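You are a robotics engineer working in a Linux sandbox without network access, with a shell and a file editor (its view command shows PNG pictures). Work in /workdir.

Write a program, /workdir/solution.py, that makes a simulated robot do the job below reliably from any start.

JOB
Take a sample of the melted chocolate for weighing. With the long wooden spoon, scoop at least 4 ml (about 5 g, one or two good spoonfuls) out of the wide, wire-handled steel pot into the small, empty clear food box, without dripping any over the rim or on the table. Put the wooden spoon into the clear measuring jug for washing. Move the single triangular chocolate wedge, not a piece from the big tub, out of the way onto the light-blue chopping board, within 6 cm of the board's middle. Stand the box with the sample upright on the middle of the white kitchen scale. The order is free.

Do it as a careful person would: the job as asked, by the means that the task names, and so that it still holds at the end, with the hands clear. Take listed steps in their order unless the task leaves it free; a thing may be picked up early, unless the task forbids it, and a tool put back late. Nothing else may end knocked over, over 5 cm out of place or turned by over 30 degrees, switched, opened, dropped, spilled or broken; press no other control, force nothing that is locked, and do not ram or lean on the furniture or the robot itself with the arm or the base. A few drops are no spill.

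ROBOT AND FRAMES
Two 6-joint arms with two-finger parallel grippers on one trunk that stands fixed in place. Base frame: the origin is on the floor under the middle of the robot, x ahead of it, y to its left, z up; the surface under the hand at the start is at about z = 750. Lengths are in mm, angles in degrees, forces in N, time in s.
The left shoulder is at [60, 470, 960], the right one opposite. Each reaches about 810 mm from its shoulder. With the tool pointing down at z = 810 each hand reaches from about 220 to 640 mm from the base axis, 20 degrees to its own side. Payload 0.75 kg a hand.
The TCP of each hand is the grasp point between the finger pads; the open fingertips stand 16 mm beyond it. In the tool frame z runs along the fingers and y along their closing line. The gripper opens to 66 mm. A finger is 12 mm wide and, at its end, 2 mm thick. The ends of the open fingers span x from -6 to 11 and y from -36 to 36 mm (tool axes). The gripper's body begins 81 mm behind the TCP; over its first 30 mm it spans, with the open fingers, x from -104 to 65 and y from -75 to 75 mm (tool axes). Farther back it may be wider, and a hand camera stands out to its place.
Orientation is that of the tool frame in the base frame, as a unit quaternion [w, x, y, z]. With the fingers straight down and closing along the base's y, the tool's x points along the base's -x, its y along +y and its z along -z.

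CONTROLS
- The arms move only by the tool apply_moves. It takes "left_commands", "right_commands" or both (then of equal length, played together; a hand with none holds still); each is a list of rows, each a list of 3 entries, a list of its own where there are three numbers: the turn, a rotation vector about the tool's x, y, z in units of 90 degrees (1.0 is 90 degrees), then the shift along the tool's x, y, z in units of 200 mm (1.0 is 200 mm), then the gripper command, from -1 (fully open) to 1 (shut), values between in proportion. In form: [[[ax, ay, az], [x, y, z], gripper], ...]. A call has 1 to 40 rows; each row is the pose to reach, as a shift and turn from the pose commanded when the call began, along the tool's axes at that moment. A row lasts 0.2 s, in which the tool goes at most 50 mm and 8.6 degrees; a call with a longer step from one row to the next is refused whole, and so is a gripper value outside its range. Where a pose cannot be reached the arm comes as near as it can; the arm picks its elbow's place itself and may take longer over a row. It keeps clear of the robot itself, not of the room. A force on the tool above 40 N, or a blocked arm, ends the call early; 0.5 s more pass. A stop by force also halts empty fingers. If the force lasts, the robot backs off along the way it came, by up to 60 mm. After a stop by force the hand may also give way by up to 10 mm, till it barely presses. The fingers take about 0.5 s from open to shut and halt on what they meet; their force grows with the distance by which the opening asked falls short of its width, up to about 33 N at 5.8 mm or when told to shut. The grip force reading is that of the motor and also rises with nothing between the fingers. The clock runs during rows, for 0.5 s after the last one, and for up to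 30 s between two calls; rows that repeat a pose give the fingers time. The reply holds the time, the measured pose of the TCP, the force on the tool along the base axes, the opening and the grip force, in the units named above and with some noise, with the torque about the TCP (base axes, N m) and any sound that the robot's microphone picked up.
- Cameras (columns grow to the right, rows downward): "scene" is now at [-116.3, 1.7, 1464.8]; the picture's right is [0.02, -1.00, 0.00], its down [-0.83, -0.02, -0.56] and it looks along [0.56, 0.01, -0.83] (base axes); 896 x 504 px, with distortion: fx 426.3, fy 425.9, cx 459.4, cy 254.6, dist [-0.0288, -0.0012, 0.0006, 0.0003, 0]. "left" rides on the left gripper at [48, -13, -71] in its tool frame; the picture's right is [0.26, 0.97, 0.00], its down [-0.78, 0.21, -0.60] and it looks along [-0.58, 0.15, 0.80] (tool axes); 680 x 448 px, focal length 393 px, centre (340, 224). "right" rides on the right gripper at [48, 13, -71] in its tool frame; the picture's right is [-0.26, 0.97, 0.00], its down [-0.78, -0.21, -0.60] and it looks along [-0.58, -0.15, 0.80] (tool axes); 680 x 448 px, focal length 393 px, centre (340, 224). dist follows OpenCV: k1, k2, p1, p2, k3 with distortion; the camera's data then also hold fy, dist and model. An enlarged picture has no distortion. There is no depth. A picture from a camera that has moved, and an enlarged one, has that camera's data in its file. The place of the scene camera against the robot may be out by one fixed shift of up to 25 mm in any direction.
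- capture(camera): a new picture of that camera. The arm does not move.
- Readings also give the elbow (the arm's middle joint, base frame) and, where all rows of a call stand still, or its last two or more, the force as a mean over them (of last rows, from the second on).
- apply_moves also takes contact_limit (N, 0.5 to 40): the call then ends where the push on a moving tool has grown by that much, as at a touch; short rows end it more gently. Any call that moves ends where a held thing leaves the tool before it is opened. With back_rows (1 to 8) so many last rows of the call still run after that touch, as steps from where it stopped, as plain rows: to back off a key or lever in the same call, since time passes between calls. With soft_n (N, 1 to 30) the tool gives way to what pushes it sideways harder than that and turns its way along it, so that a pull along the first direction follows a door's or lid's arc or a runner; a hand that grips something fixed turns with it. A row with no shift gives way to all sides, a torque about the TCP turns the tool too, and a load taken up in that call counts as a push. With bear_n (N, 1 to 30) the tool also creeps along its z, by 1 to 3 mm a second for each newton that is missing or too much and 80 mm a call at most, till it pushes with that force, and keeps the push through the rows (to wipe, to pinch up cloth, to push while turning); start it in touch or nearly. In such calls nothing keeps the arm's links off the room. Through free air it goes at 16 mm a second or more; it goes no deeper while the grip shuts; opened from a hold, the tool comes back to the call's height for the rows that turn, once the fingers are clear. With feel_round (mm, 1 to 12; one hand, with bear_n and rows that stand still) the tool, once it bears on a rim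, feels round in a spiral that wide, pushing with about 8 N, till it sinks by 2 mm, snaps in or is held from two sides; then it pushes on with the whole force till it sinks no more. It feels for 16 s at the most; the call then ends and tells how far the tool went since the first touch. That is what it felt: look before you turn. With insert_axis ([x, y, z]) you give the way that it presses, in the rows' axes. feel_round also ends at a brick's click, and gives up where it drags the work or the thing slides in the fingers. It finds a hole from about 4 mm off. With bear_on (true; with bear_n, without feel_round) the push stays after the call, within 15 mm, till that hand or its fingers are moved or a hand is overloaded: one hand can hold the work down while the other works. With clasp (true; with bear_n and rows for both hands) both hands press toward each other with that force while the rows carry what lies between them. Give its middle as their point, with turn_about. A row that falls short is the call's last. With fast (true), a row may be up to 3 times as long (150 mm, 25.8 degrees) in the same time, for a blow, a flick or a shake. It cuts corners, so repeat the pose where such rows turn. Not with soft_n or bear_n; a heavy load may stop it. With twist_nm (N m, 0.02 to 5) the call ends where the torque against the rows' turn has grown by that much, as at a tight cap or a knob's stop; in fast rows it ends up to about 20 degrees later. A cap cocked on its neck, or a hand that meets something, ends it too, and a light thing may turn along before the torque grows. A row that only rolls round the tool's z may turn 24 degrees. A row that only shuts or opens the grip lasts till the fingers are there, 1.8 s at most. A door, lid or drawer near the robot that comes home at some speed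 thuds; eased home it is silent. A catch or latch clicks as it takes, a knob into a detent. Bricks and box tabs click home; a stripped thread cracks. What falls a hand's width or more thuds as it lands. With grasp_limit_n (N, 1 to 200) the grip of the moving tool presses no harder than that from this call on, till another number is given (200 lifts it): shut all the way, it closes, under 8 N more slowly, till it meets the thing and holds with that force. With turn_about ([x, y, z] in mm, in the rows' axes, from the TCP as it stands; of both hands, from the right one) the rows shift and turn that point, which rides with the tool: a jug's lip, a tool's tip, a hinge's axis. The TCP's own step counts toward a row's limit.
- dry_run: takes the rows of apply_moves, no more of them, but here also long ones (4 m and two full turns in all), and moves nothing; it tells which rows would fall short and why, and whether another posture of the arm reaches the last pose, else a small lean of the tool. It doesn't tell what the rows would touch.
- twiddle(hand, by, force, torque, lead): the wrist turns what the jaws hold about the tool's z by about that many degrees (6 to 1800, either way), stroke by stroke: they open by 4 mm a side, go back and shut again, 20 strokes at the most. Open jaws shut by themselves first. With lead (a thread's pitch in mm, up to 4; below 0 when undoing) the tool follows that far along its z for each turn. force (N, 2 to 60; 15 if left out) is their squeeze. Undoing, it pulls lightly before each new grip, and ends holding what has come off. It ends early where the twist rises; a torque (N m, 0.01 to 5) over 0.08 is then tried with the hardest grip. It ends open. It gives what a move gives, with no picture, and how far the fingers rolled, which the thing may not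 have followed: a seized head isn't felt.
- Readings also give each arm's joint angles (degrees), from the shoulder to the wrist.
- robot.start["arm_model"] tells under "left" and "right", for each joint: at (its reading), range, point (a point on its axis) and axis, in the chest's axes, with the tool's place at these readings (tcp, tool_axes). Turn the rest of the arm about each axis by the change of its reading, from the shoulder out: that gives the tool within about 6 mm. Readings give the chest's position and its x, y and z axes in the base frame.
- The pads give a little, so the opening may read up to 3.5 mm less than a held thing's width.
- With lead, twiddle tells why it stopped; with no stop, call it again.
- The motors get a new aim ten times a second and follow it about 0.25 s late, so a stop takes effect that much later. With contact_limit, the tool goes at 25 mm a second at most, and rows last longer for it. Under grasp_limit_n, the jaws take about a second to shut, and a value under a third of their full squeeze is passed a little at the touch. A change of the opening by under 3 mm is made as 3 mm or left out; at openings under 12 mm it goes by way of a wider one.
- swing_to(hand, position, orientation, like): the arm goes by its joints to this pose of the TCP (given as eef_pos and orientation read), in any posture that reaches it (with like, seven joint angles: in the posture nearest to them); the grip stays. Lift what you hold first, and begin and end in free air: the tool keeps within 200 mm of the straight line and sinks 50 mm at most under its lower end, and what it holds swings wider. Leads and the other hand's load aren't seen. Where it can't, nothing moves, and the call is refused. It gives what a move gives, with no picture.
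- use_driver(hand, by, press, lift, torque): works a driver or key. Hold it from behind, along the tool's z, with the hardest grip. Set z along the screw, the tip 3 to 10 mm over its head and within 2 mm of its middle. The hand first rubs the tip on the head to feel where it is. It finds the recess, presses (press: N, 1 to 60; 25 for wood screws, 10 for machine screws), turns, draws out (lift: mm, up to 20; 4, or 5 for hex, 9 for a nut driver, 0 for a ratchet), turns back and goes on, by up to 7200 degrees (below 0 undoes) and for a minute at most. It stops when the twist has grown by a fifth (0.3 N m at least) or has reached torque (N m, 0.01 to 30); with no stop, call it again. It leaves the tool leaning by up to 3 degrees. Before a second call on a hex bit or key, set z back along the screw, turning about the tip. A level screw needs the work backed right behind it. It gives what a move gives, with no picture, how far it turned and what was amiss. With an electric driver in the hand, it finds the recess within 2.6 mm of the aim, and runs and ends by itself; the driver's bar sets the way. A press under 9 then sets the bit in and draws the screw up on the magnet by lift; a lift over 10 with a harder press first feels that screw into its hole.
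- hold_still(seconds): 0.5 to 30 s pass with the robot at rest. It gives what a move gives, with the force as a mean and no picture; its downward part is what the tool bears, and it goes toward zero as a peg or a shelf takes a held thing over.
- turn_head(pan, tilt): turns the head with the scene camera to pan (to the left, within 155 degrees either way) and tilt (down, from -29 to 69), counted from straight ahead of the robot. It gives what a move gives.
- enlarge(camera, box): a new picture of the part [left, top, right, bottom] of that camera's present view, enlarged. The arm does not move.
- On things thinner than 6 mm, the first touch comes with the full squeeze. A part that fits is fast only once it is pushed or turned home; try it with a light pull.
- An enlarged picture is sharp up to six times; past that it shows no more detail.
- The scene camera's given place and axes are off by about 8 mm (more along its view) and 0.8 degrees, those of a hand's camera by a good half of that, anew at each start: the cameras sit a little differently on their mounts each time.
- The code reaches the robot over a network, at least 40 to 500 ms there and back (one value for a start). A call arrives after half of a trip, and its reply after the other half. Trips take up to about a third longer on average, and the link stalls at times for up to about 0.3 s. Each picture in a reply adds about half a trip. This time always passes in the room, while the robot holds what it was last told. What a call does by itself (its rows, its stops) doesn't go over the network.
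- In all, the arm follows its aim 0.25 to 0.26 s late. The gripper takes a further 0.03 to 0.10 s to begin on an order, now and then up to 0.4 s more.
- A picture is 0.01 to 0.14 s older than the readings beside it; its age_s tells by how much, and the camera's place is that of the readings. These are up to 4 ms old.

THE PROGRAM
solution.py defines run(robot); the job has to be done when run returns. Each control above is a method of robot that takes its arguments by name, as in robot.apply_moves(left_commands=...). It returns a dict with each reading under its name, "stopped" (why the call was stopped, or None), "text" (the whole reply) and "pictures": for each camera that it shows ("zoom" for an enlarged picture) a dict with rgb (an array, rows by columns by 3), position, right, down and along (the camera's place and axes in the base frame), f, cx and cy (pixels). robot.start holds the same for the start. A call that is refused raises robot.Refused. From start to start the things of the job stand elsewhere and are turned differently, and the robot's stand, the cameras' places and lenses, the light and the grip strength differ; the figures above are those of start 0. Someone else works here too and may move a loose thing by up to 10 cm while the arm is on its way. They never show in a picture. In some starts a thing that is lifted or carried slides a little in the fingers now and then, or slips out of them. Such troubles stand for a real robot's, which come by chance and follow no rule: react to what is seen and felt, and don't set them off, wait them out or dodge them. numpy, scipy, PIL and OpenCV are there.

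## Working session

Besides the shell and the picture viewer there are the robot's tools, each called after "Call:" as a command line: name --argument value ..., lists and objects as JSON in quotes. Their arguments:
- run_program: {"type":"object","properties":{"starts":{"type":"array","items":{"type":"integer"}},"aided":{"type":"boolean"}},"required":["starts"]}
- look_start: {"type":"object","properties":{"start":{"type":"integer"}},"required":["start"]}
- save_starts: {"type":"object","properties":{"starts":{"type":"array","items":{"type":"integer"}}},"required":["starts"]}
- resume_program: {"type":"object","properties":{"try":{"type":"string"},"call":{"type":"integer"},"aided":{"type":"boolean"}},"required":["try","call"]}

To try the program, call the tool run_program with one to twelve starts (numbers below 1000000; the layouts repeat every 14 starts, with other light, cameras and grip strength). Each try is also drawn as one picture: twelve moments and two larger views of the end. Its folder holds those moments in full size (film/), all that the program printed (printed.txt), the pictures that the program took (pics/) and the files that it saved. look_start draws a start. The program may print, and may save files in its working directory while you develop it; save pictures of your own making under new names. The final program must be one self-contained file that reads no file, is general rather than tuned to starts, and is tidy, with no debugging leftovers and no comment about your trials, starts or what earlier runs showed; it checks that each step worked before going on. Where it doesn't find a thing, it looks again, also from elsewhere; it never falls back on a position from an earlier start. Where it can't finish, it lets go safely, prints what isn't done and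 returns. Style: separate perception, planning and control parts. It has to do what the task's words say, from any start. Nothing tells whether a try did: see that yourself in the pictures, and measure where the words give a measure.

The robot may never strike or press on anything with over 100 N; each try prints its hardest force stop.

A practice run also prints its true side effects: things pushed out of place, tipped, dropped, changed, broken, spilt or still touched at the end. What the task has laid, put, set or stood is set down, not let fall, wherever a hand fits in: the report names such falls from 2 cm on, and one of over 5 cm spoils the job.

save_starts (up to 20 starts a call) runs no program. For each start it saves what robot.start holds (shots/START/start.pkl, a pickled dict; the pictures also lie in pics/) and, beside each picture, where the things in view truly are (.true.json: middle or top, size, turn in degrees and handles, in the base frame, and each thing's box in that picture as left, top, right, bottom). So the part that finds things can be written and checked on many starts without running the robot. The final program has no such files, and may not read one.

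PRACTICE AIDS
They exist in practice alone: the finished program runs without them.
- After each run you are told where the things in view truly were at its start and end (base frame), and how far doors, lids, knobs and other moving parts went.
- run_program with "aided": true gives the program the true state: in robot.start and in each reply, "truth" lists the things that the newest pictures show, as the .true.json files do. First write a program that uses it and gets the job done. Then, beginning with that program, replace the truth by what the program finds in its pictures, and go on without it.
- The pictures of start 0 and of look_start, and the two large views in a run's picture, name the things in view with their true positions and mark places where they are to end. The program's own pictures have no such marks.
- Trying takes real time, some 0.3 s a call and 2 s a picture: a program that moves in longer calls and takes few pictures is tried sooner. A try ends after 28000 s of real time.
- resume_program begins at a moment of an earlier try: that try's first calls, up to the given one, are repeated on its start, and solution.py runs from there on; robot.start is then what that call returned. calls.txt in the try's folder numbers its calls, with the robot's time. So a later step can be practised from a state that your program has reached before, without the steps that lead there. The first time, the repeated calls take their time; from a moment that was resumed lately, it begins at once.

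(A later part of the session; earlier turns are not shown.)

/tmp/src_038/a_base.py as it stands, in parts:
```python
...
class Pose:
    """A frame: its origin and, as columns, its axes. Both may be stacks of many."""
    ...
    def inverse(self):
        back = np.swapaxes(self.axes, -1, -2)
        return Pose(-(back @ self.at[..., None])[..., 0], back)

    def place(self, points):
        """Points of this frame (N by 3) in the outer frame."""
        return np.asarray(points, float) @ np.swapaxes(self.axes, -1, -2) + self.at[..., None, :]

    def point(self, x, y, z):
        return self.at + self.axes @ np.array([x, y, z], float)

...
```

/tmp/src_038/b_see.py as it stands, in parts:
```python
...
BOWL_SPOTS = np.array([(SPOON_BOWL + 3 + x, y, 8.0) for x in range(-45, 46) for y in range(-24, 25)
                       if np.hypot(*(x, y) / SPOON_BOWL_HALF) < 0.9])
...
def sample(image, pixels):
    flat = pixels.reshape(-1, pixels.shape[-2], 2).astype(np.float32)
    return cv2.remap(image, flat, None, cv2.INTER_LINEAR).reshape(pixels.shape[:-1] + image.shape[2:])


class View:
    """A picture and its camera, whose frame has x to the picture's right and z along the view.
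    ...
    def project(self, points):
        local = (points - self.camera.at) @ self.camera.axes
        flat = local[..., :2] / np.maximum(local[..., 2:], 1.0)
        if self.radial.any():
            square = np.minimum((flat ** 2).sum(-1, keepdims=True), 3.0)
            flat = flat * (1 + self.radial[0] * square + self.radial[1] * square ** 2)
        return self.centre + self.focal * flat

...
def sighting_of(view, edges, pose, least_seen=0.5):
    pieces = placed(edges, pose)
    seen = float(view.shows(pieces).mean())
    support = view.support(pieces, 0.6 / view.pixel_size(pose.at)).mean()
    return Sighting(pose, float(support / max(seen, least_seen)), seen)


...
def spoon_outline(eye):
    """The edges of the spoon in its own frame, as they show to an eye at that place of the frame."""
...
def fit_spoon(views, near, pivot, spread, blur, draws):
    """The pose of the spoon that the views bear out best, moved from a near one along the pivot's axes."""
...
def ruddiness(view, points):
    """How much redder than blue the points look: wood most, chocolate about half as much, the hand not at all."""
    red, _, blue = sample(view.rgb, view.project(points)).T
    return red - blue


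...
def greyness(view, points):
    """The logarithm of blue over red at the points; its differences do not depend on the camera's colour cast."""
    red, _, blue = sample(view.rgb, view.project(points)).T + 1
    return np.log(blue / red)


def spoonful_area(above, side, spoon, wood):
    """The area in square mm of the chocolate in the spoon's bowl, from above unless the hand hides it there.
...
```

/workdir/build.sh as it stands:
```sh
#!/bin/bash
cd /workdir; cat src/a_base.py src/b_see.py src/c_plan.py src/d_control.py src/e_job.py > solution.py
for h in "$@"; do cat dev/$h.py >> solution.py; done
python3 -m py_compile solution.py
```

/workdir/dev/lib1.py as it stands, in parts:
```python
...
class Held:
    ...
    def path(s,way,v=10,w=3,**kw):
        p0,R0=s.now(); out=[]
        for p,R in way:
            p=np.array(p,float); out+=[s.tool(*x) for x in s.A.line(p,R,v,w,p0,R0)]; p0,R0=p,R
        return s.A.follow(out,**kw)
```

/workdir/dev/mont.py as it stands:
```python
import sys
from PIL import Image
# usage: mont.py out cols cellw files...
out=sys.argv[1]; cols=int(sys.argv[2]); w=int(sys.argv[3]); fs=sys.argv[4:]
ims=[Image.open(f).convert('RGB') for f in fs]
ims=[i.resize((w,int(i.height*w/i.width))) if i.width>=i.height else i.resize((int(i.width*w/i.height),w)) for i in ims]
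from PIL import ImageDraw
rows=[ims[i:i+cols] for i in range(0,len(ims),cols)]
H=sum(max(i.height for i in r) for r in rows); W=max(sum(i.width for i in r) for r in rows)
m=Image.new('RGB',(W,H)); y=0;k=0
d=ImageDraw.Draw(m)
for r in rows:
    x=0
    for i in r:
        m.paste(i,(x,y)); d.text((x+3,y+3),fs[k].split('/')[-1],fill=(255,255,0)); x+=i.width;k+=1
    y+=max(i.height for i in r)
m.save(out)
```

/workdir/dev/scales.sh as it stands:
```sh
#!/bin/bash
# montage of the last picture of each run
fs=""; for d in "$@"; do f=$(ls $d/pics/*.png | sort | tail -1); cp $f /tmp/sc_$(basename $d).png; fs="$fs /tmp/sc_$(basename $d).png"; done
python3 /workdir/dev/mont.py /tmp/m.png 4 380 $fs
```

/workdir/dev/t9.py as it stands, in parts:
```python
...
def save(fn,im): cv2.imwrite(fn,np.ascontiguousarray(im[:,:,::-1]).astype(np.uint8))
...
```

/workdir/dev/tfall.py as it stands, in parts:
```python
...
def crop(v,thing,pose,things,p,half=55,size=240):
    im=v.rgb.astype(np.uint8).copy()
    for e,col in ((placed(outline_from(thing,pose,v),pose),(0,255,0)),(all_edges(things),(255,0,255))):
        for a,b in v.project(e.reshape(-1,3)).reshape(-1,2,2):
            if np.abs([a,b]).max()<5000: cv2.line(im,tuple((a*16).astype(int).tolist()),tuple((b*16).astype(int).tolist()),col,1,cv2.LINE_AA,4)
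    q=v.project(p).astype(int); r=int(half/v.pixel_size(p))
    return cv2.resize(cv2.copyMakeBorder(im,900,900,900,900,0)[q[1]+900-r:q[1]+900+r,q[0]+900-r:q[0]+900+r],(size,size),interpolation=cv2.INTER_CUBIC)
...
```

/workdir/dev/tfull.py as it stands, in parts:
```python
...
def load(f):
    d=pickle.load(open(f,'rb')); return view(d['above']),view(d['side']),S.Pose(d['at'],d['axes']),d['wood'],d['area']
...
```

View /tmp/m.png

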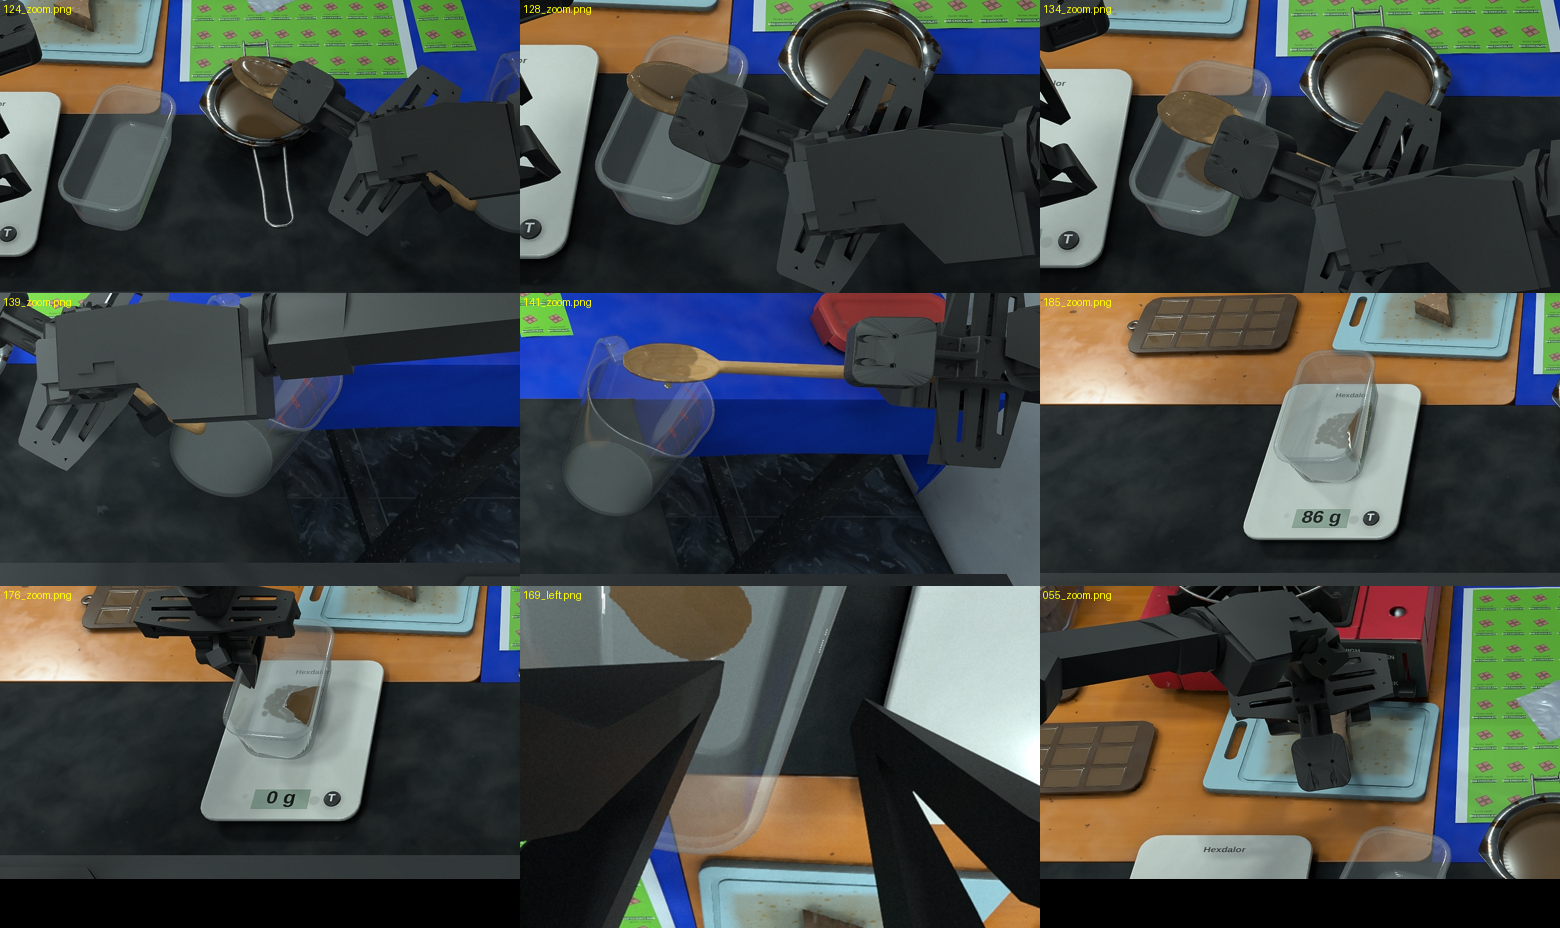

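```bash
cd /workdir/runs/038_start123/pics && python3 - <<'E'
from PIL import Image
a=Image.open('124_zoom.png'); b=Image.open('125_zoom.png'); c=Image.open('128_zoom.png'); d=Image.open('138_zoom.png'); print(a.size,b.size)
m=Image.new('RGB',(1500,900))
m.paste(a.crop((330,60,630,240)).resize((750,450),Image.LANCZOS),(0,0)); m.paste(b.resize((683,450)),(750,0)); m.paste(c.crop((140,60,440,240)).resize((750,450),Image.LANCZOS),(0,450)); m.paste(d.resize((750,422)),(750,450)); m.save('/tmp/m.png')
E
```

```text
(896, 506) (680, 448)
```

View /tmp/m.png

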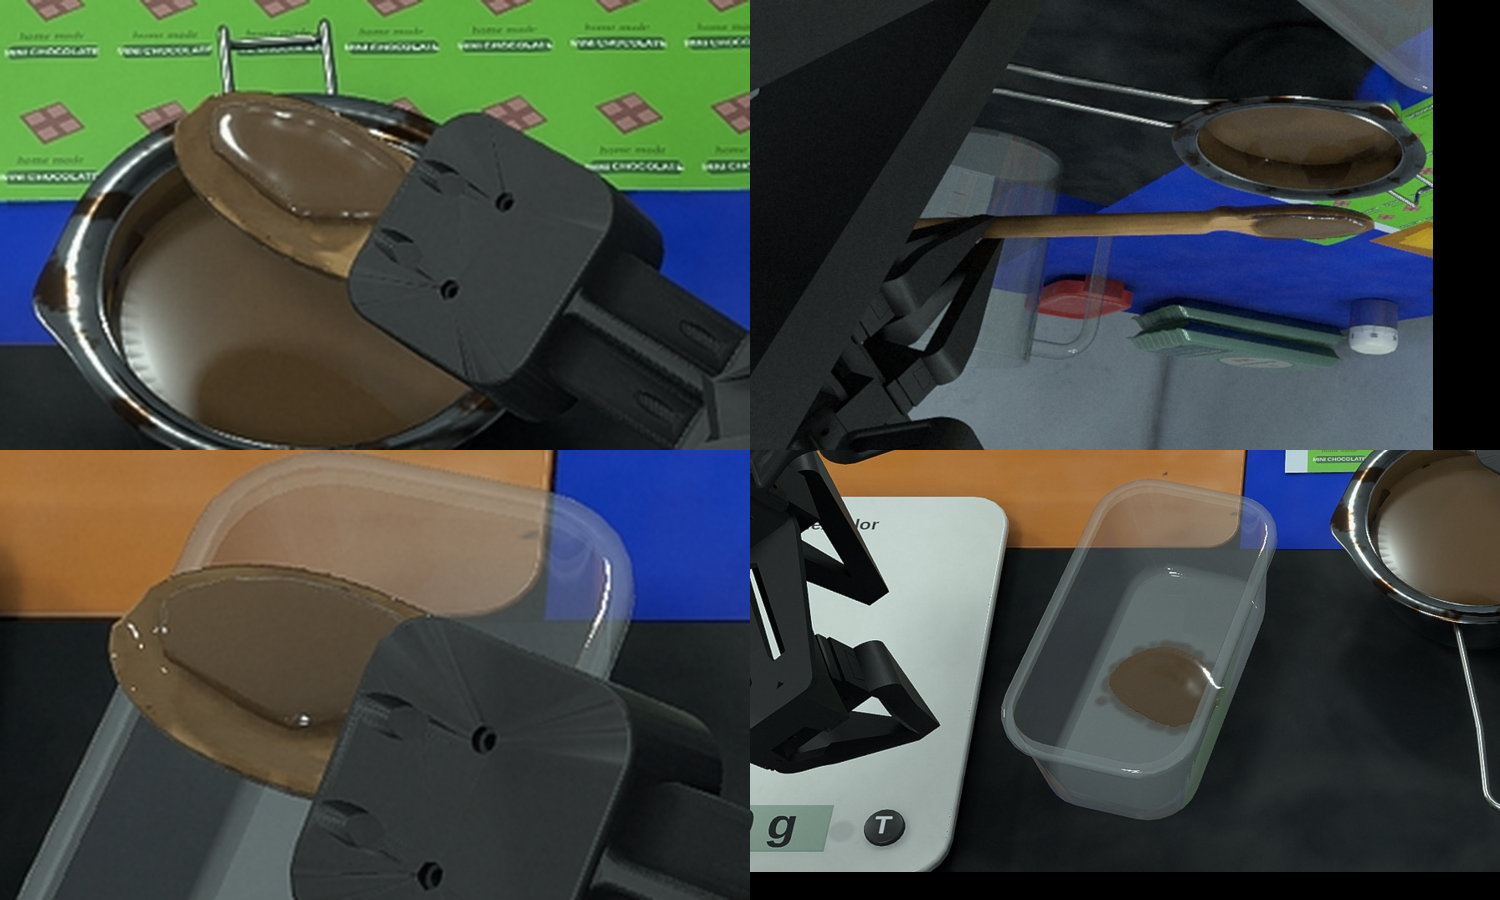

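```bash
cd /workdir && ./build.sh hook && tail -2 solution.py
```

```text
        _pk.dump((_slim(robot.start), _REC), open('calls.pkl', 'wb'))
        _say('end', f'{_tm.time() - t0:.0f}s real')
```

Call:
run_program --starts '[123,137,151,165]' --aided true

```text
start 123: the program ran to its end; ended at 252 s after 142 calls; force stops 0; side effects: none; picture: runs/039_start123/film.png
truly, at the start (base frame, mm): wooden spoon middle [370.0, -180.0, 758.0], turned 0.0 degrees; melting pot middle [386.0, -25.0, 784.0], turned -85.0 degrees; food box middle [361.0, 132.0, 780.0], turned -14.0 degrees; measuring jug middle [349.0, -295.0, 822.0], turned 9.0 degrees; chocolate wedge middle [381.0, 293.0, 779.0], turned -90.0 degrees; chopping board top [607.0, 213.0, 758.0], turned -93.0 degrees; kitchen scale pan top [378.0, 300.0, 768.0], turned -90.0 degrees; kitchen scale tare button middle [274.0, 245.0, 769.0], slid to -0.0 (shut 0.0, open 2.0); kitchen scale middle [360.0, 300.0, 759.0], turned -90.0 degrees; chopping board middle [608.0, 225.0, 754.0], turned -93.0 degrees; gas knob middle [669.0, 193.0, 798.0], turned to 0.0 degrees (shut 0.0, open 170.0)
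truly, at the end (base frame, mm): wooden spoon middle [327.0, -335.0, 879.0], turned 74.0 degrees; melting pot middle [386.0, -25.0, 784.0], turned -85.0 degrees; food box middle [382.0, 306.0, 798.0], turned 0.0 degrees; measuring jug middle [349.0, -295.0, 822.0], turned 9.0 degrees; chocolate wedge middle [601.0, 220.0, 769.0], turned 29.0 degrees; chopping board top [607.0, 213.0, 758.0], turned -93.0 degrees; kitchen scale pan top [378.0, 300.0, 768.0], turned -90.0 degrees; kitchen scale middle [360.0, 300.0, 759.0], turned -90.0 degrees; kitchen scale tare button middle [274.0, 245.0, 769.0], slid to -0.0 (shut 0.0, open 2.0); filled mould middle [589.0, 525.0, 753.0], turned 2.0 degrees
truly, parts that move: kitchen scale tare button slides from 0 (shut) to 2 (open) mm: -0 at the start, -0 to -0 on the way, -0 at the end; gas knob turns from 0 (shut) to 170 (open) degrees: 0 at the start, 0 to 0 on the way, 0 at the end; cartridge lever slides from 0 (shut) to 34 (open) mm: 34 at the start, 34 to 34 on the way, 34 at the end; cartridge cover turns from 0 (shut) to 100 (open) degrees: -0 at the start, -0 to -0 on the way, -0 at the end
The job is done.

start 137: the program ran to its end; ended at 284 s after 140 calls; force stops 0; side effects: none; picture: runs/039_start137/film.png
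truly, at the start (base frame, mm): wooden spoon middle [370.0, -180.0, 758.0], turned 0.0 degrees; melting pot middle [386.0, -25.0, 784.0], turned -85.0 degrees; food box middle [361.0, 132.0, 780.0], turned -14.0 degrees; measuring jug middle [349.0, -295.0, 822.0], turned 9.0 degrees; chocolate wedge middle [381.0, 293.0, 779.0], turned -90.0 degrees; chopping board top [607.0, 213.0, 758.0], turned -93.0 degrees; kitchen scale pan top [378.0, 300.0, 768.0], turned -90.0 degrees; kitchen scale middle [360.0, 300.0, 759.0], turned -90.0 degrees; kitchen scale tare button middle [274.0, 245.0, 769.0], slid to -0.0 (shut 0.0, open 2.0); chopping board middle [608.0, 225.0, 754.0], turned -93.0 degrees; gas knob middle [669.0, 193.0, 798.0], turned to 0.0 degrees (shut 0.0, open 170.0); filled mould middle [589.0, 525.0, 753.0], turned 2.0 degrees; steel water pot middle [816.0, 292.0, 912.0], turned -112.0 degrees; cartridge lever middle [669.0, 137.0, 784.0], slid to 34.0 (shut 0.0, open 34.0)
truly, at the end (base frame, mm): wooden spoon middle [326.0, -334.0, 879.0], turned 77.0 degrees; melting pot middle [386.0, -25.0, 784.0], turned -85.0 degrees; food box middle [380.0, 306.0, 798.0], turned 0.0 degrees; measuring jug middle [349.0, -295.0, 822.0], turned 10.0 degrees; chocolate wedge middle [602.0, 225.0, 769.0], turned 30.0 degrees; chopping board top [606.0, 213.0, 758.0], turned -93.0 degrees; kitchen scale pan top [378.0, 300.0, 768.0], turned -90.0 degrees; kitchen scale middle [360.0, 300.0, 759.0], turned -90.0 degrees; kitchen scale tare button middle [274.0, 245.0, 769.0], slid to -0.0 (shut 0.0, open 2.0); filled mould middle [589.0, 525.0, 753.0], turned 2.0 degrees
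truly, parts that move: kitchen scale tare button slides from 0 (shut) to 2 (open) mm: -0 at the start, -0 to -0 on the way, -0 at the end; gas knob turns from 0 (shut) to 170 (open) degrees: 0 at the start, 0 to 0 on the way, 0 at the end; cartridge lever slides from 0 (shut) to 34 (open) mm: 34 at the start, 34 to 34 on the way, 34 at the end; cartridge cover turns from 0 (shut) to 100 (open) degrees: -0 at the start, -0 to -0 on the way, -0 at the end
The job is done.

start 151: the program ran to its end; ended at 361 s after 166 calls; force stops 0; side effects: none; picture: runs/039_start151/film.png
truly, at the start (base frame, mm): wooden spoon middle [370.0, -180.0, 758.0], turned 0.0 degrees; melting pot middle [386.0, -25.0, 784.0], turned -85.0 degrees; food box middle [361.0, 132.0, 780.0], turned -14.0 degrees; measuring jug middle [349.0, -295.0, 822.0], turned 9.0 degrees; chocolate wedge middle [381.0, 293.0, 779.0], turned -90.0 degrees; chopping board top [607.0, 213.0, 758.0], turned -93.0 degrees; kitchen scale pan top [378.0, 300.0, 768.0], turned -90.0 degrees; kitchen scale tare button middle [274.0, 245.0, 769.0], slid to -0.0 (shut 0.0, open 2.0); kitchen scale middle [360.0, 300.0, 759.0], turned -90.0 degrees
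truly, at the end (base frame, mm): wooden spoon middle [329.0, -244.0, 879.0], turned -53.0 degrees; melting pot middle [386.0, -25.0, 784.0], turned -85.0 degrees; food box middle [381.0, 303.0, 798.0], turned -1.0 degrees; measuring jug middle [368.0, -271.0, 822.0], turned 11.0 degrees; chocolate wedge middle [602.0, 225.0, 769.0], turned 29.0 degrees; chopping board top [606.0, 214.0, 758.0], turned -93.0 degrees; kitchen scale pan top [378.0, 300.0, 768.0], turned -90.0 degrees; kitchen scale middle [360.0, 300.0, 759.0], turned -90.0 degrees; kitchen scale tare button middle [274.0, 245.0, 769.0], slid to -0.0 (shut 0.0, open 2.0); filled mould middle [589.0, 525.0, 753.0], turned 2.0 degrees
truly, parts that move: kitchen scale tare button slides from 0 (shut) to 2 (open) mm: -0 at the start, -0 to -0 on the way, -0 at the end; gas knob turns from 0 (shut) to 170 (open) degrees: 0 at the start, 0 to 0 on the way, 0 at the end; cartridge lever slides from 0 (shut) to 34 (open) mm: 34 at the start, 34 to 34 on the way, 34 at the end; cartridge cover turns from 0 (shut) to 100 (open) degrees: -0 at the start, -0 to -0 on the way, -0 at the end
Trouble: the measuring jug has been moved
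The job is done.

start 165: the program ran to its end; ended at 288 s after 127 calls; force stops 0; side effects: none; picture: runs/039_start165/film.png
truly, at the start (base frame, mm): wooden spoon middle [370.0, -180.0, 758.0], turned 0.0 degrees; melting pot middle [386.0, -25.0, 784.0], turned -85.0 degrees; food box middle [361.0, 132.0, 780.0], turned -14.0 degrees; measuring jug middle [349.0, -295.0, 822.0], turned 9.0 degrees; chocolate wedge middle [381.0, 293.0, 779.0], turned -90.0 degrees; chopping board top [607.0, 213.0, 758.0], turned -93.0 degrees; kitchen scale pan top [378.0, 300.0, 768.0], turned -90.0 degrees; kitchen scale tare button middle [274.0, 245.0, 769.0], slid to -0.0 (shut 0.0, open 2.0); kitchen scale middle [360.0, 300.0, 759.0], turned -90.0 degrees; chopping board middle [608.0, 225.0, 754.0], turned -93.0 degrees
truly, at the end (base frame, mm): wooden spoon middle [342.0, -334.0, 879.0], turned 99.0 degrees; melting pot middle [386.0, -25.0, 784.0], turned -85.0 degrees; food box middle [380.0, 304.0, 798.0], turned -1.0 degrees; measuring jug middle [349.0, -294.0, 822.0], turned 9.0 degrees; chocolate wedge middle [597.0, 221.0, 769.0], turned 30.0 degrees; chopping board top [606.0, 213.0, 758.0], turned -93.0 degrees; kitchen scale pan top [378.0, 300.0, 768.0], turned -90.0 degrees; kitchen scale middle [360.0, 300.0, 759.0], turned -90.0 degrees; kitchen scale tare button middle [274.0, 245.0, 769.0], slid to -0.0 (shut 0.0, open 2.0); filled mould middle [589.0, 525.0, 753.0], turned 2.0 degrees
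truly, parts that move: kitchen scale tare button slides from 0 (shut) to 2 (open) mm: -0 at the start, -0 to -0 on the way, -0 at the end; gas knob turns from 0 (shut) to 170 (open) degrees: 0 at the start, 0 to 0 on the way, 0 at the end; cartridge lever slides from 0 (shut) to 34 (open) mm: 34 at the start, 34 to 34 on the way, 34 at the end; cartridge cover turns from 0 (shut) to 100 (open) degrees: -0 at the start, -0 to -0 on the way, -0 at the end
The job is done.
```

```bash
cd /workdir && ./build.sh && export OMP_NUM_THREADS=1 && ls -d runs/039_start* | xargs -P2 -I{} sh -c 'TAG=$(basename {}) timeout 560 python3 dev/replay.py {} hook both 2>&1 | grep "diverged\|Error" | sed "s#^#{} #"'; python3 dev/tfull.py '/tmp/full/039*' | cut -c1-80; grep -h "took wooden\|look pot\|SPOONFUL\|PUDDLE" runs/039_start123/say.txt runs/039_start165/say.txt | cut -c1-200; grep -H PUDDLE runs/03[579]*/say.txt | awk '{print $1,$NF}' | sed 's#/say.txt.*\[[0-9]*##; s#runs/##' | tr '\n' ';'; cp /tmp/m.png /tmp/m1.png; dev/scales.sh runs/039_start* runs/037_start*; python3 dev/mont.py /tmp/m2.png 1 1520 /tmp/m1.png /tmp/m.png
```

```text
039_start123_1.pkl was 1655 now 1655 side 1655 hid 0.27 el 19 wood 76 neck 76 [1
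039_start123_2.pkl was 2120 now 2120 side 2120 hid 0.28 el 19 wood 76 neck 72 [1
039_start137_1.pkl was 328 now 328 side 807 hid 0.01 el 17 wood 86 neck 91 [26. 
039_start137_2.pkl was 1903 now 1903 side 2001 hid 0.0 el 19 wood 86 neck 98 [31
039_start151_1.pkl was 1821 now 1821 side 1846 hid 0.0 el 17 wood 91 neck 84 [24
039_start165_1.pkl was 1866 now 1866 side 2098 hid 0.04 el 18 wood 81 neck 63 [1
[58 100s] took wooden spoon w 11.0 q [ 60.  31. 109. -31.  52.  81.] tool in thing [-60.    2.6  17.4] z [0.28, -0.25, -0.93] ([369.0, -184.0, 758.0], 1.0, 0)
[63 109s] look pot 1.12/0.8 1.12/0.7 surprise [ 2.  -0.9  3. ] tip [ 35.4  -3.4 151. ] pitch 8.3 tilt 10 err [-0.7  0.3  1.6] true tilt 8 hold [-0. -0. -0. -6. -0.  1.]
[66 112s] look pot 1.19/0.5 1.11/0.7 surprise [ 0.2 -1.2  0.6] tip [27.2 -1.7 66.4] pitch 36.3 tilt 36 err [-1.2  1.   0.6] true tilt 37 hold [ 0. -0.  0. -6. -1.  1.]
[70 120s] look pot 1.11/0.7 0.93/0.7 surprise [-3.7  4.1 12.8] tip [41.7  3.  78.4] pitch -0.6 tilt 13 err [-1.3  0.7  0.8] true tilt 10 hold [  0.  -0.   0. -17.  -4.   3.]
[75 128s] look pot 0.85/0.4 1.04/0.7 surprise [0.6 0.3 0.6] tip [39.7 -1.7 86.2] pitch 1.7 tilt 2 err [-0.8  0.7  0.5] true tilt 4 hold [ -0.  -0.   0. -18.  -4.   3.]
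[75 128s] SPOONFUL 1655
[78 133s] look pot 1.04/0.4 1.14/0.7 surprise [ 0.7 -0.7  0.2] tip [ 37.5   0.8 123.1] pitch 7.6 tilt 8 err [-1.4  1.1  0.9] true tilt 9 hold [  0.  -0.   1. -18.  -4.   3.]
[81 137s] look pot 1.20/0.3 1.06/0.7 surprise [ 0.7 -1.2  0.6] tip [30.2 -0.1 73.1] pitch 35.7 tilt 36 err [-1.1  1.4 -0. ] true tilt 36 hold [  0.  -0.   1. -18.  -4.   3.]
[85 146s] look pot 0.99/0.5 1.03/0.7 surprise [-1.9  1.9  4.5] tip [41.1  2.4 76. ] pitch 1.2 tilt 4 err [-1.4  0.9  1. ] true tilt 1 hold [ -0.  -0.   1. -19.  -5.   3.]
[90 153s] look pot 0.71/0.4 1.09/0.7 surprise [ 0.  -0.1  0.6] tip [41.2 -0.1 89. ] pitch 1.3 tilt 1 err [-1.1  1.   1.3] true tilt 5 hold [ -0.  -0.   1. -19.  -5.   3.]
[90 153s] SPOONFUL 2120
[101 186s] PUDDLE 1778.5
[57 127s] took wooden spoon w 11.1 q [ 60.  31. 110. -33.  50.  82.] tool in thing [-60.    2.6  17.5] z [0.28, -0.25, -0.93] ([370.0, -185.0, 758.0], 2.0, 0)
[62 137s] look pot 1.15/0.8 1.11/1.0 surprise [ 2.9 -0.2  2.1] tip [ 35.8  -2.9 148.4] pitch 8.7 tilt 9 err [-1.3  0.7  1.1] true tilt 9 hold [-1. -0.  0. -4. -0.  1.]
[65 142s] look pot 1.15/0.6 1.08/0.8 surprise [ 0.4 -1.6 -1.3] tip [29.4 -1.2 66.6] pitch 35.8 tilt 36 err [-2.3  1.9 -0.3] true tilt 37 hold [-2. -0.  1. -4. -0.  1.]
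[69 152s] look pot 1.11/0.8 0.98/0.8 surprise [-5.1  5.1  9.5] tip [39.8  4.8 78.8] pitch 0.3 tilt 4 err [ 0.4  1.1 -0.3] true tilt 0 hold [-2. -0.  1. -6. -2.  0.]
[74 162s] look pot 0.94/0.6 1.07/0.8 surprise [-0.2  0.3  1.8] tip [41.   0.5 88.6] pitch 1.1 tilt 1 err [-0.6  1.1  0.5] true tilt 4 hold [-2. -0.  1. -6. -3.  0.]
[74 162s] SPOONFUL 1866
[85 199s] PUDDLE 1713.5
035_start54 1972.0;035_start55 2209.0;035_start56 1447.5;035_start57 1984.5;035_start58 1653.5;035_start59 1981.5;035_start60 1891.0;035_start61 1865.5;035_start62 1510.0;035_start63 1925.5;035_start64 2163.5;035_start65 1781.5;037_start112 1440.5;037_start70 1584.0;037_start84 1354.0;037_start98 1242.0;039_start123 1778.5;039_start137 1696.0;039_start151 1862.5;039_start165 1713.5;
```

View /tmp/m2.png

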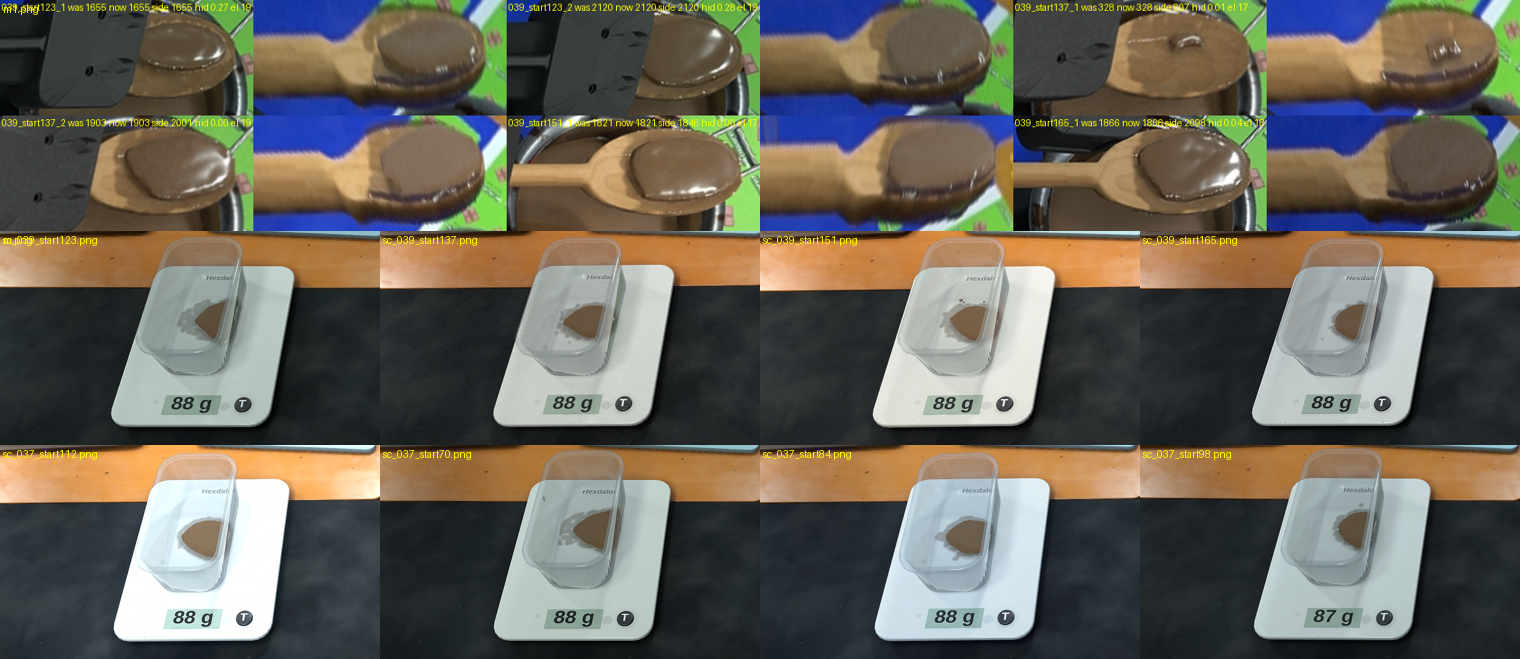

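```bash
cd /workdir && cat > /tmp/t4.py <<'E'
import sys,glob; sys.path.insert(0,'/workdir/dev')
from tfull import *
X=S.BOWL_SPOTS[:,0]
for f in sorted(glob.glob('/tmp/full/03*')):
    a,s,sp,wood,area=load(f)
    bowl=sp.place(S.BOWL_SPOTS); v=S.ruddiness(a,bowl); hid=v<8
    g=S.greyness(s,bowl)-np.median(S.greyness(s,sp.place(S.NECK_SPOTS))); wet=(0.13<g)&(g<0.7)
    def fuse(h,k): return int((~h&(v<0.6*wood)).sum()+(h&wet).sum()*k)
    print(f.split('/')[-1][4:-4].ljust(12),'hid %.2f'%hid.mean(),'now',S.spoonful_area(a,s,sp,wood),'side',int(wet.sum()/.8),'fused',fuse(hid,1.0),fuse(hid,1.15),fuse(hid,1.25), 'sim half hidden',[fuse(hid|(X<112),k) for k in (1.0,1.15,1.25)] if hid.mean()<.12 else '')
E
python3 /tmp/t4.py
```

```text
start54_1    hid 0.00 now 1847 side 1961 fused 1847 1847 1847 sim half hidden [1759, 1851, 1912]
start55_1    hid 0.01 now 2058 side 2238 fused 2069 2070 2071 sim half hidden [2036, 2166, 2253]
start56_1    hid 0.73 now 981 side 981 fused 906 987 1041 sim half hidden 
start56_2    hid 0.52 now 1717 side 1717 fused 1367 1457 1517 sim half hidden 
start56_3    hid 0.50 now 2002 side 2002 fused 1892 1992 2059 sim half hidden 
start57_1    hid 0.00 now 2066 side 2086 fused 2066 2066 2066 sim half hidden [1990, 2117, 2203]
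start58_1    hid 0.00 now 1826 side 1835 fused 1826 1826 1826 sim half hidden [1748, 1846, 1911]
start59_1    hid 0.00 now 2202 side 2135 fused 2202 2202 2202 sim half hidden [1961, 2076, 2153]
start60_1    hid 0.00 now 1916 side 1912 fused 1916 1916 1916 sim half hidden [1767, 1863, 1927]
start61_1    hid 0.01 now 2023 side 2077 fused 2029 2029 2030 sim half hidden [1938, 2054, 2131]
start62_1    hid 0.00 now 1899 side 1941 fused 1899 1899 1899 sim half hidden [1857, 1959, 2028]
start63_1    hid 0.00 now 1858 side 1891 fused 1858 1858 1858 sim half hidden [1782, 1872, 1933]
start64_1    hid 0.00 now 1946 side 2111 fused 1946 1946 1946 sim half hidden [1912, 2025, 2100]
start65_1    hid 0.00 now 2014 side 2201 fused 2014 2014 2014 sim half hidden [1942, 2075, 2164]
start112_1   hid 0.00 now 1312 side 1496 fused 1314 1314 1314 sim half hidden [1388, 1471, 1527]
start112_2   hid 0.57 now 1838 side 1838 fused 1807 1917 1991 sim half hidden 
start70_1    hid 0.50 now 667 side 667 fused 421 442 457 sim half hidden 
start70_2    hid 0.44 now 1841 side 1841 fused 1904 1983 2036 sim half hidden 
start70_3    hid 0.50 now 2106 side 2106 fused 1865 1966 2034 sim half hidden 
start70_4    hid 0.54 now 1933 side 1933 fused 1908 2023 2100 sim half hidden 
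start70_5    hid 0.50 now 2067 side 2067 fused 1915 2018 2087 sim half hidden 
start70_6    hid 0.52 now 2173 side 2173 fused 1917 2033 2111 sim half hidden 
start70_7    hid 0.56 now 1838 side 1838 fused 1781 1888 1959 sim half hidden 
start84_1    hid 0.18 now 1432 side 1432 fused 1095 1100 1104 sim half hidden 
start84_2    hid 0.61 now 1936 side 1936 fused 1843 1978 2068 sim half hidden 
start98_1    hid 0.67 now 762 side 762 fused 786 845 885 sim half hidden 
start98_2    hid 0.60 now 2105 side 2105 fused 1912 2053 2148 sim half hidden 
start123_1   hid 0.27 now 1655 side 1655 fused 1829 1848 1861 sim half hidden 
start123_2   hid 0.28 now 2120 side 2120 fused 2068 2102 2125 sim half hidden 
start137_1   hid 0.01 now 328 side 807 fused 328 328 328 sim half hidden [403, 434, 454]
start137_2   hid 0.00 now 1903 side 2001 fused 1908 1908 1909 sim half hidden [1846, 1950, 2020]
start151_1   hid 0.00 now 1821 side 1846 fused 1825 1825 1826 sim half hidden [1661, 1752, 1813]
start165_1   hid 0.04 now 1866 side 2098 fused 1952 1964 1973 sim half hidden [1955, 2086, 2174]
```

```bash
cd /workdir && cat > /tmp/t5.py <<'E'
import sys,glob; sys.path.insert(0,'/workdir/dev')
from tfull import *
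rows=[]
for n in '037_start112_1 037_start84_1 035_start56_2 039_start123_1 039_start123_2 039_start137_1 037_start70_1 037_start98_1 035_start55_1 035_start58_1 039_start165_1 039_start151_1'.split():
    a,s,sp,wood,area=load(f'/tmp/full/{n}.pkl')
    x,y=np.meshgrid(np.arange(50,160,.45),np.arange(-28,28,.45)); pts=sp.place(np.dstack([x,y,np.full(x.shape,8.0)]))
    c=S.sample(a.rgb,a.project(pts))+1
    r=(c[...,0]-c[...,2])/wood; g=np.log(c[...,0]/c[...,2])
    jet=lambda v,lo,hi: cv2.applyColorMap(((v-lo)/(hi-lo)*255).clip(0,255).astype(np.uint8),cv2.COLORMAP_JET)[...,::-1]
    im=Image.fromarray(np.hstack([c.clip(0,255).astype(np.uint8),jet(r,0.2,1.0),jet(g,0.2,0.8)])); ImageDraw.Draw(im).text((2,2),f"{n} wood {wood:.0f}",fill=(255,255,0)); rows.append(np.array(im))
Image.fromarray(np.vstack([np.hstack(rows[i:i+2]) for i in range(0,len(rows),2)])).save('/tmp/m.png')
E
python3 /tmp/t5.py
```

```text
(no output)
```

View /tmp/m.png

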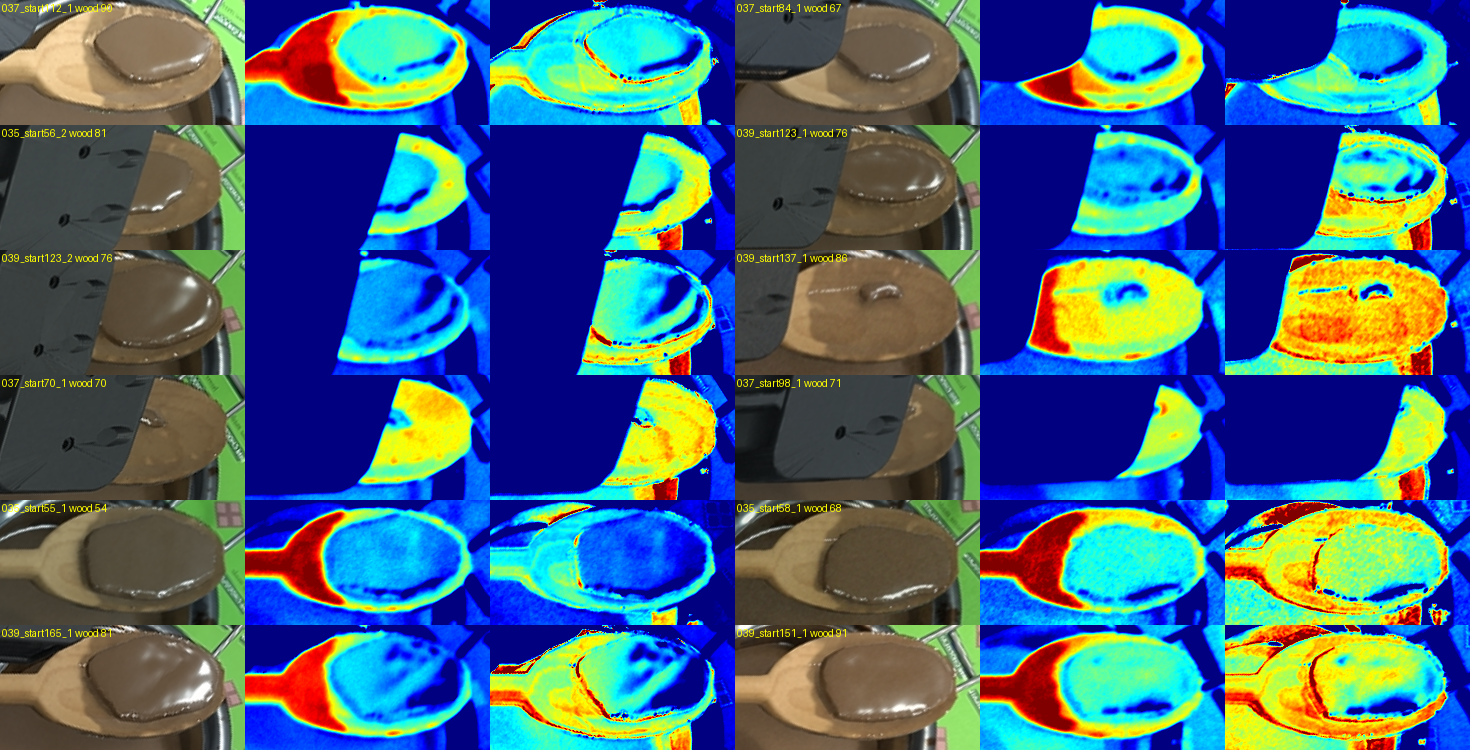

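```bash
cd /workdir && cat > /tmp/t6.py <<'E'
import sys,glob,json; sys.path.insert(0,'/workdir/dev')
from tfull import *
a0,s0,sp0,_,_=load('/tmp/full/039_start123_1.pkl')
def pic(n):
    p=json.load(open(f'/workdir/runs/038_start123/pics/{n}_zoom.json')); p=p.get('camera',p) if isinstance(p.get('camera'),dict) else p
    p['rgb']=np.array(Image.open(f'/workdir/runs/038_start123/pics/{n}_zoom.png').convert('RGB')); return S.View(p)
def pack(v): return dict(rgb=v.rgb.astype(np.uint8), at=v.camera.at, axes=v.camera.axes, focal=v.focal, centre=v.centre, radial=v.radial, clear=v.clear > 0.5)
vs=[pic(124),pic(125)]
for v in vs:
    piv=S.Pose(sp0.point(100,0,6),sp0.axes)
    p=S.fit_spoon([v],sp0,piv,(14,14,14,1.5,2,4),5.0,14000); p=S.fit_spoon([v],p,S.Pose(p.point(100,0,6),p.axes),(2,2,2,2,1,1),2.0,3000)
    print(S.sighting_of(v,S.spoon_outline(p.inverse().point(*v.camera.at)),p,.25).score,(sp0.inverse()@p).at)
    v.camera=sp0@p.inverse()@v.camera
pickle.dump(dict(above=pack(vs[0]),side=pack(vs[1]),at=sp0.at,axes=sp0.axes,wood=76,area=0),open('/tmp/full/038_start123_1.pkl','wb'))
E
python3 /tmp/t6.py; python3 dev/tfull.py '/tmp/full/038*' '/tmp/full/039_start123*' | cut -c1-90
cat > /tmp/t7.py <<'E'
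import sys,glob; sys.path.insert(0,'/workdir/dev')
from tfull import *
X=S.BOWL_SPOTS[:,0]
FRONT=np.array([(S.SPOON_BOWL+x,y,9.0) for x in range(3,46) for y in range(-26,27) if np.hypot(*(x,y)/S.SPOON_BOWL_HALF)<1.05])
for f in sorted(glob.glob('/tmp/full/03*')):
    a,s,sp,wood,area=load(f)
    bowl=sp.place(S.BOWL_SPOTS); v=S.ruddiness(a,bowl); hid=v<8
    fr=S.ruddiness(a,sp.place(FRONT)); ref=np.percentile(fr[fr>=8],93)
    g=S.greyness(s,bowl)-np.median(S.greyness(s,sp.place(S.NECK_SPOTS))); wet=(0.13<g)&(g<0.7)
    def fuse(t,k=1.15): return int((~hid&(v<t)).sum()+(hid&wet).sum()*k)
    print(f.split('/')[-1][:-4].ljust(16),'hid %.2f'%hid.mean(),'now',S.spoonful_area(a,s,sp,wood),'side',int(wet.sum()/.8),'ref/wood %.2f'%(ref/wood),'fused',[fuse(k*ref) for k in (.78,.82,.86,.9)])
E
python3 /tmp/t7.py
```

```text
0.4322262588016174 [ 0.83853979 -2.52123245  1.06669831]
0.9138755299440254 [ -9.31271268 -13.9610213   17.32487299]
038_start123_1.pkl was 0 now 1966 side 1966 hid 0.19 el 17 wood 76 neck 69 [16. 24. 26. 29
039_start123_1.pkl was 1655 now 1655 side 1655 hid 0.27 el 19 wood 76 neck 76 [19. 29. 33.
039_start123_2.pkl was 2120 now 2120 side 2120 hid 0.28 el 19 wood 76 neck 72 [19. 26. 28.
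035_start54_1    hid 0.00 now 1847 side 1961 ref/wood 0.64 fused [447, 991, 1615, 1790]
035_start55_1    hid 0.01 now 2058 side 2238 ref/wood 0.60 fused [1758, 1913, 1940, 1972]
035_start56_1    hid 0.73 now 981 side 981 ref/wood 0.68 fused [945, 957, 967, 1013]
035_start56_2    hid 0.52 now 1717 side 1717 ref/wood 0.67 fused [1311, 1339, 1403, 1465]
035_start56_3    hid 0.50 now 2002 side 2002 ref/wood 0.57 fused [1045, 1204, 1679, 1863]
035_start57_1    hid 0.00 now 2066 side 2086 ref/wood 0.65 fused [1906, 1968, 2016, 2050]
035_start58_1    hid 0.00 now 1826 side 1835 ref/wood 0.70 fused [1628, 1780, 1825, 1874]
035_start59_1    hid 0.00 now 2202 side 2135 ref/wood 0.61 fused [888, 1890, 2050, 2087]
035_start60_1    hid 0.00 now 1916 side 1912 ref/wood 0.68 fused [1707, 1851, 1899, 1934]
035_start61_1    hid 0.01 now 2023 side 2077 ref/wood 0.62 fused [1568, 1877, 1940, 1972]
035_start62_1    hid 0.00 now 1899 side 1941 ref/wood 0.61 fused [571, 1364, 1736, 1802]
035_start63_1    hid 0.00 now 1858 side 1891 ref/wood 0.61 fused [643, 1215, 1618, 1771]
035_start64_1    hid 0.00 now 1946 side 2111 ref/wood 0.66 fused [1281, 1825, 1905, 1942]
035_start65_1    hid 0.00 now 2014 side 2201 ref/wood 0.67 fused [1510, 1866, 1941, 2018]
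037_start112_1   hid 0.00 now 1312 side 1496 ref/wood 0.72 fused [1029, 1280, 1369, 1477]
037_start112_2   hid 0.57 now 1838 side 1838 ref/wood 0.65 fused [1229, 1445, 1792, 1885]
037_start70_1    hid 0.50 now 667 side 667 ref/wood 0.74 fused [380, 473, 564, 648]
037_start70_2    hid 0.44 now 1841 side 1841 ref/wood 0.57 fused [815, 965, 1487, 1838]
037_start70_3    hid 0.50 now 2106 side 2106 ref/wood 0.61 fused [1459, 1823, 1875, 1899]
037_start70_4    hid 0.54 now 1933 side 1933 ref/wood 0.63 fused [1624, 1911, 1950, 1984]
037_start70_5    hid 0.50 now 2067 side 2067 ref/wood 0.59 fused [1325, 1742, 1924, 1949]
037_start70_6    hid 0.52 now 2173 side 2173 ref/wood 0.61 fused [1466, 1868, 1924, 1952]
037_start70_7    hid 0.56 now 1838 side 1838 ref/wood 0.59 fused [1100, 1349, 1745, 1822]
037_start84_1    hid 0.18 now 1432 side 1432 ref/wood 0.71 fused [1006, 1060, 1158, 1280]
037_start84_2    hid 0.61 now 1936 side 1936 ref/wood 0.65 fused [1691, 1839, 1960, 1973]
037_start98_1    hid 0.67 now 762 side 762 ref/wood 0.68 fused [695, 729, 802, 891]
037_start98_2    hid 0.60 now 2105 side 2105 ref/wood 0.58 fused [1523, 1774, 1898, 1921]
038_start123_1   hid 0.19 now 1966 side 1966 ref/wood 0.57 fused [1255, 1520, 1659, 1704]
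039_start123_1   hid 0.27 now 1655 side 1655 ref/wood 0.60 fused [1194, 1269, 1315, 1393]
039_start123_2   hid 0.28 now 2120 side 2120 ref/wood 0.53 fused [989, 1542, 1819, 1880]
039_start137_1   hid 0.01 now 328 side 807 ref/wood 0.70 fused [198, 236, 342, 576]
039_start137_2   hid 0.00 now 1903 side 2001 ref/wood 0.59 fused [920, 1303, 1649, 1742]
039_start151_1   hid 0.00 now 1821 side 1846 ref/wood 0.67 fused [647, 1028, 1637, 1839]
039_start165_1   hid 0.04 now 1866 side 2098 ref/wood 0.57 fused [1043, 1395, 1744, 1780]
```

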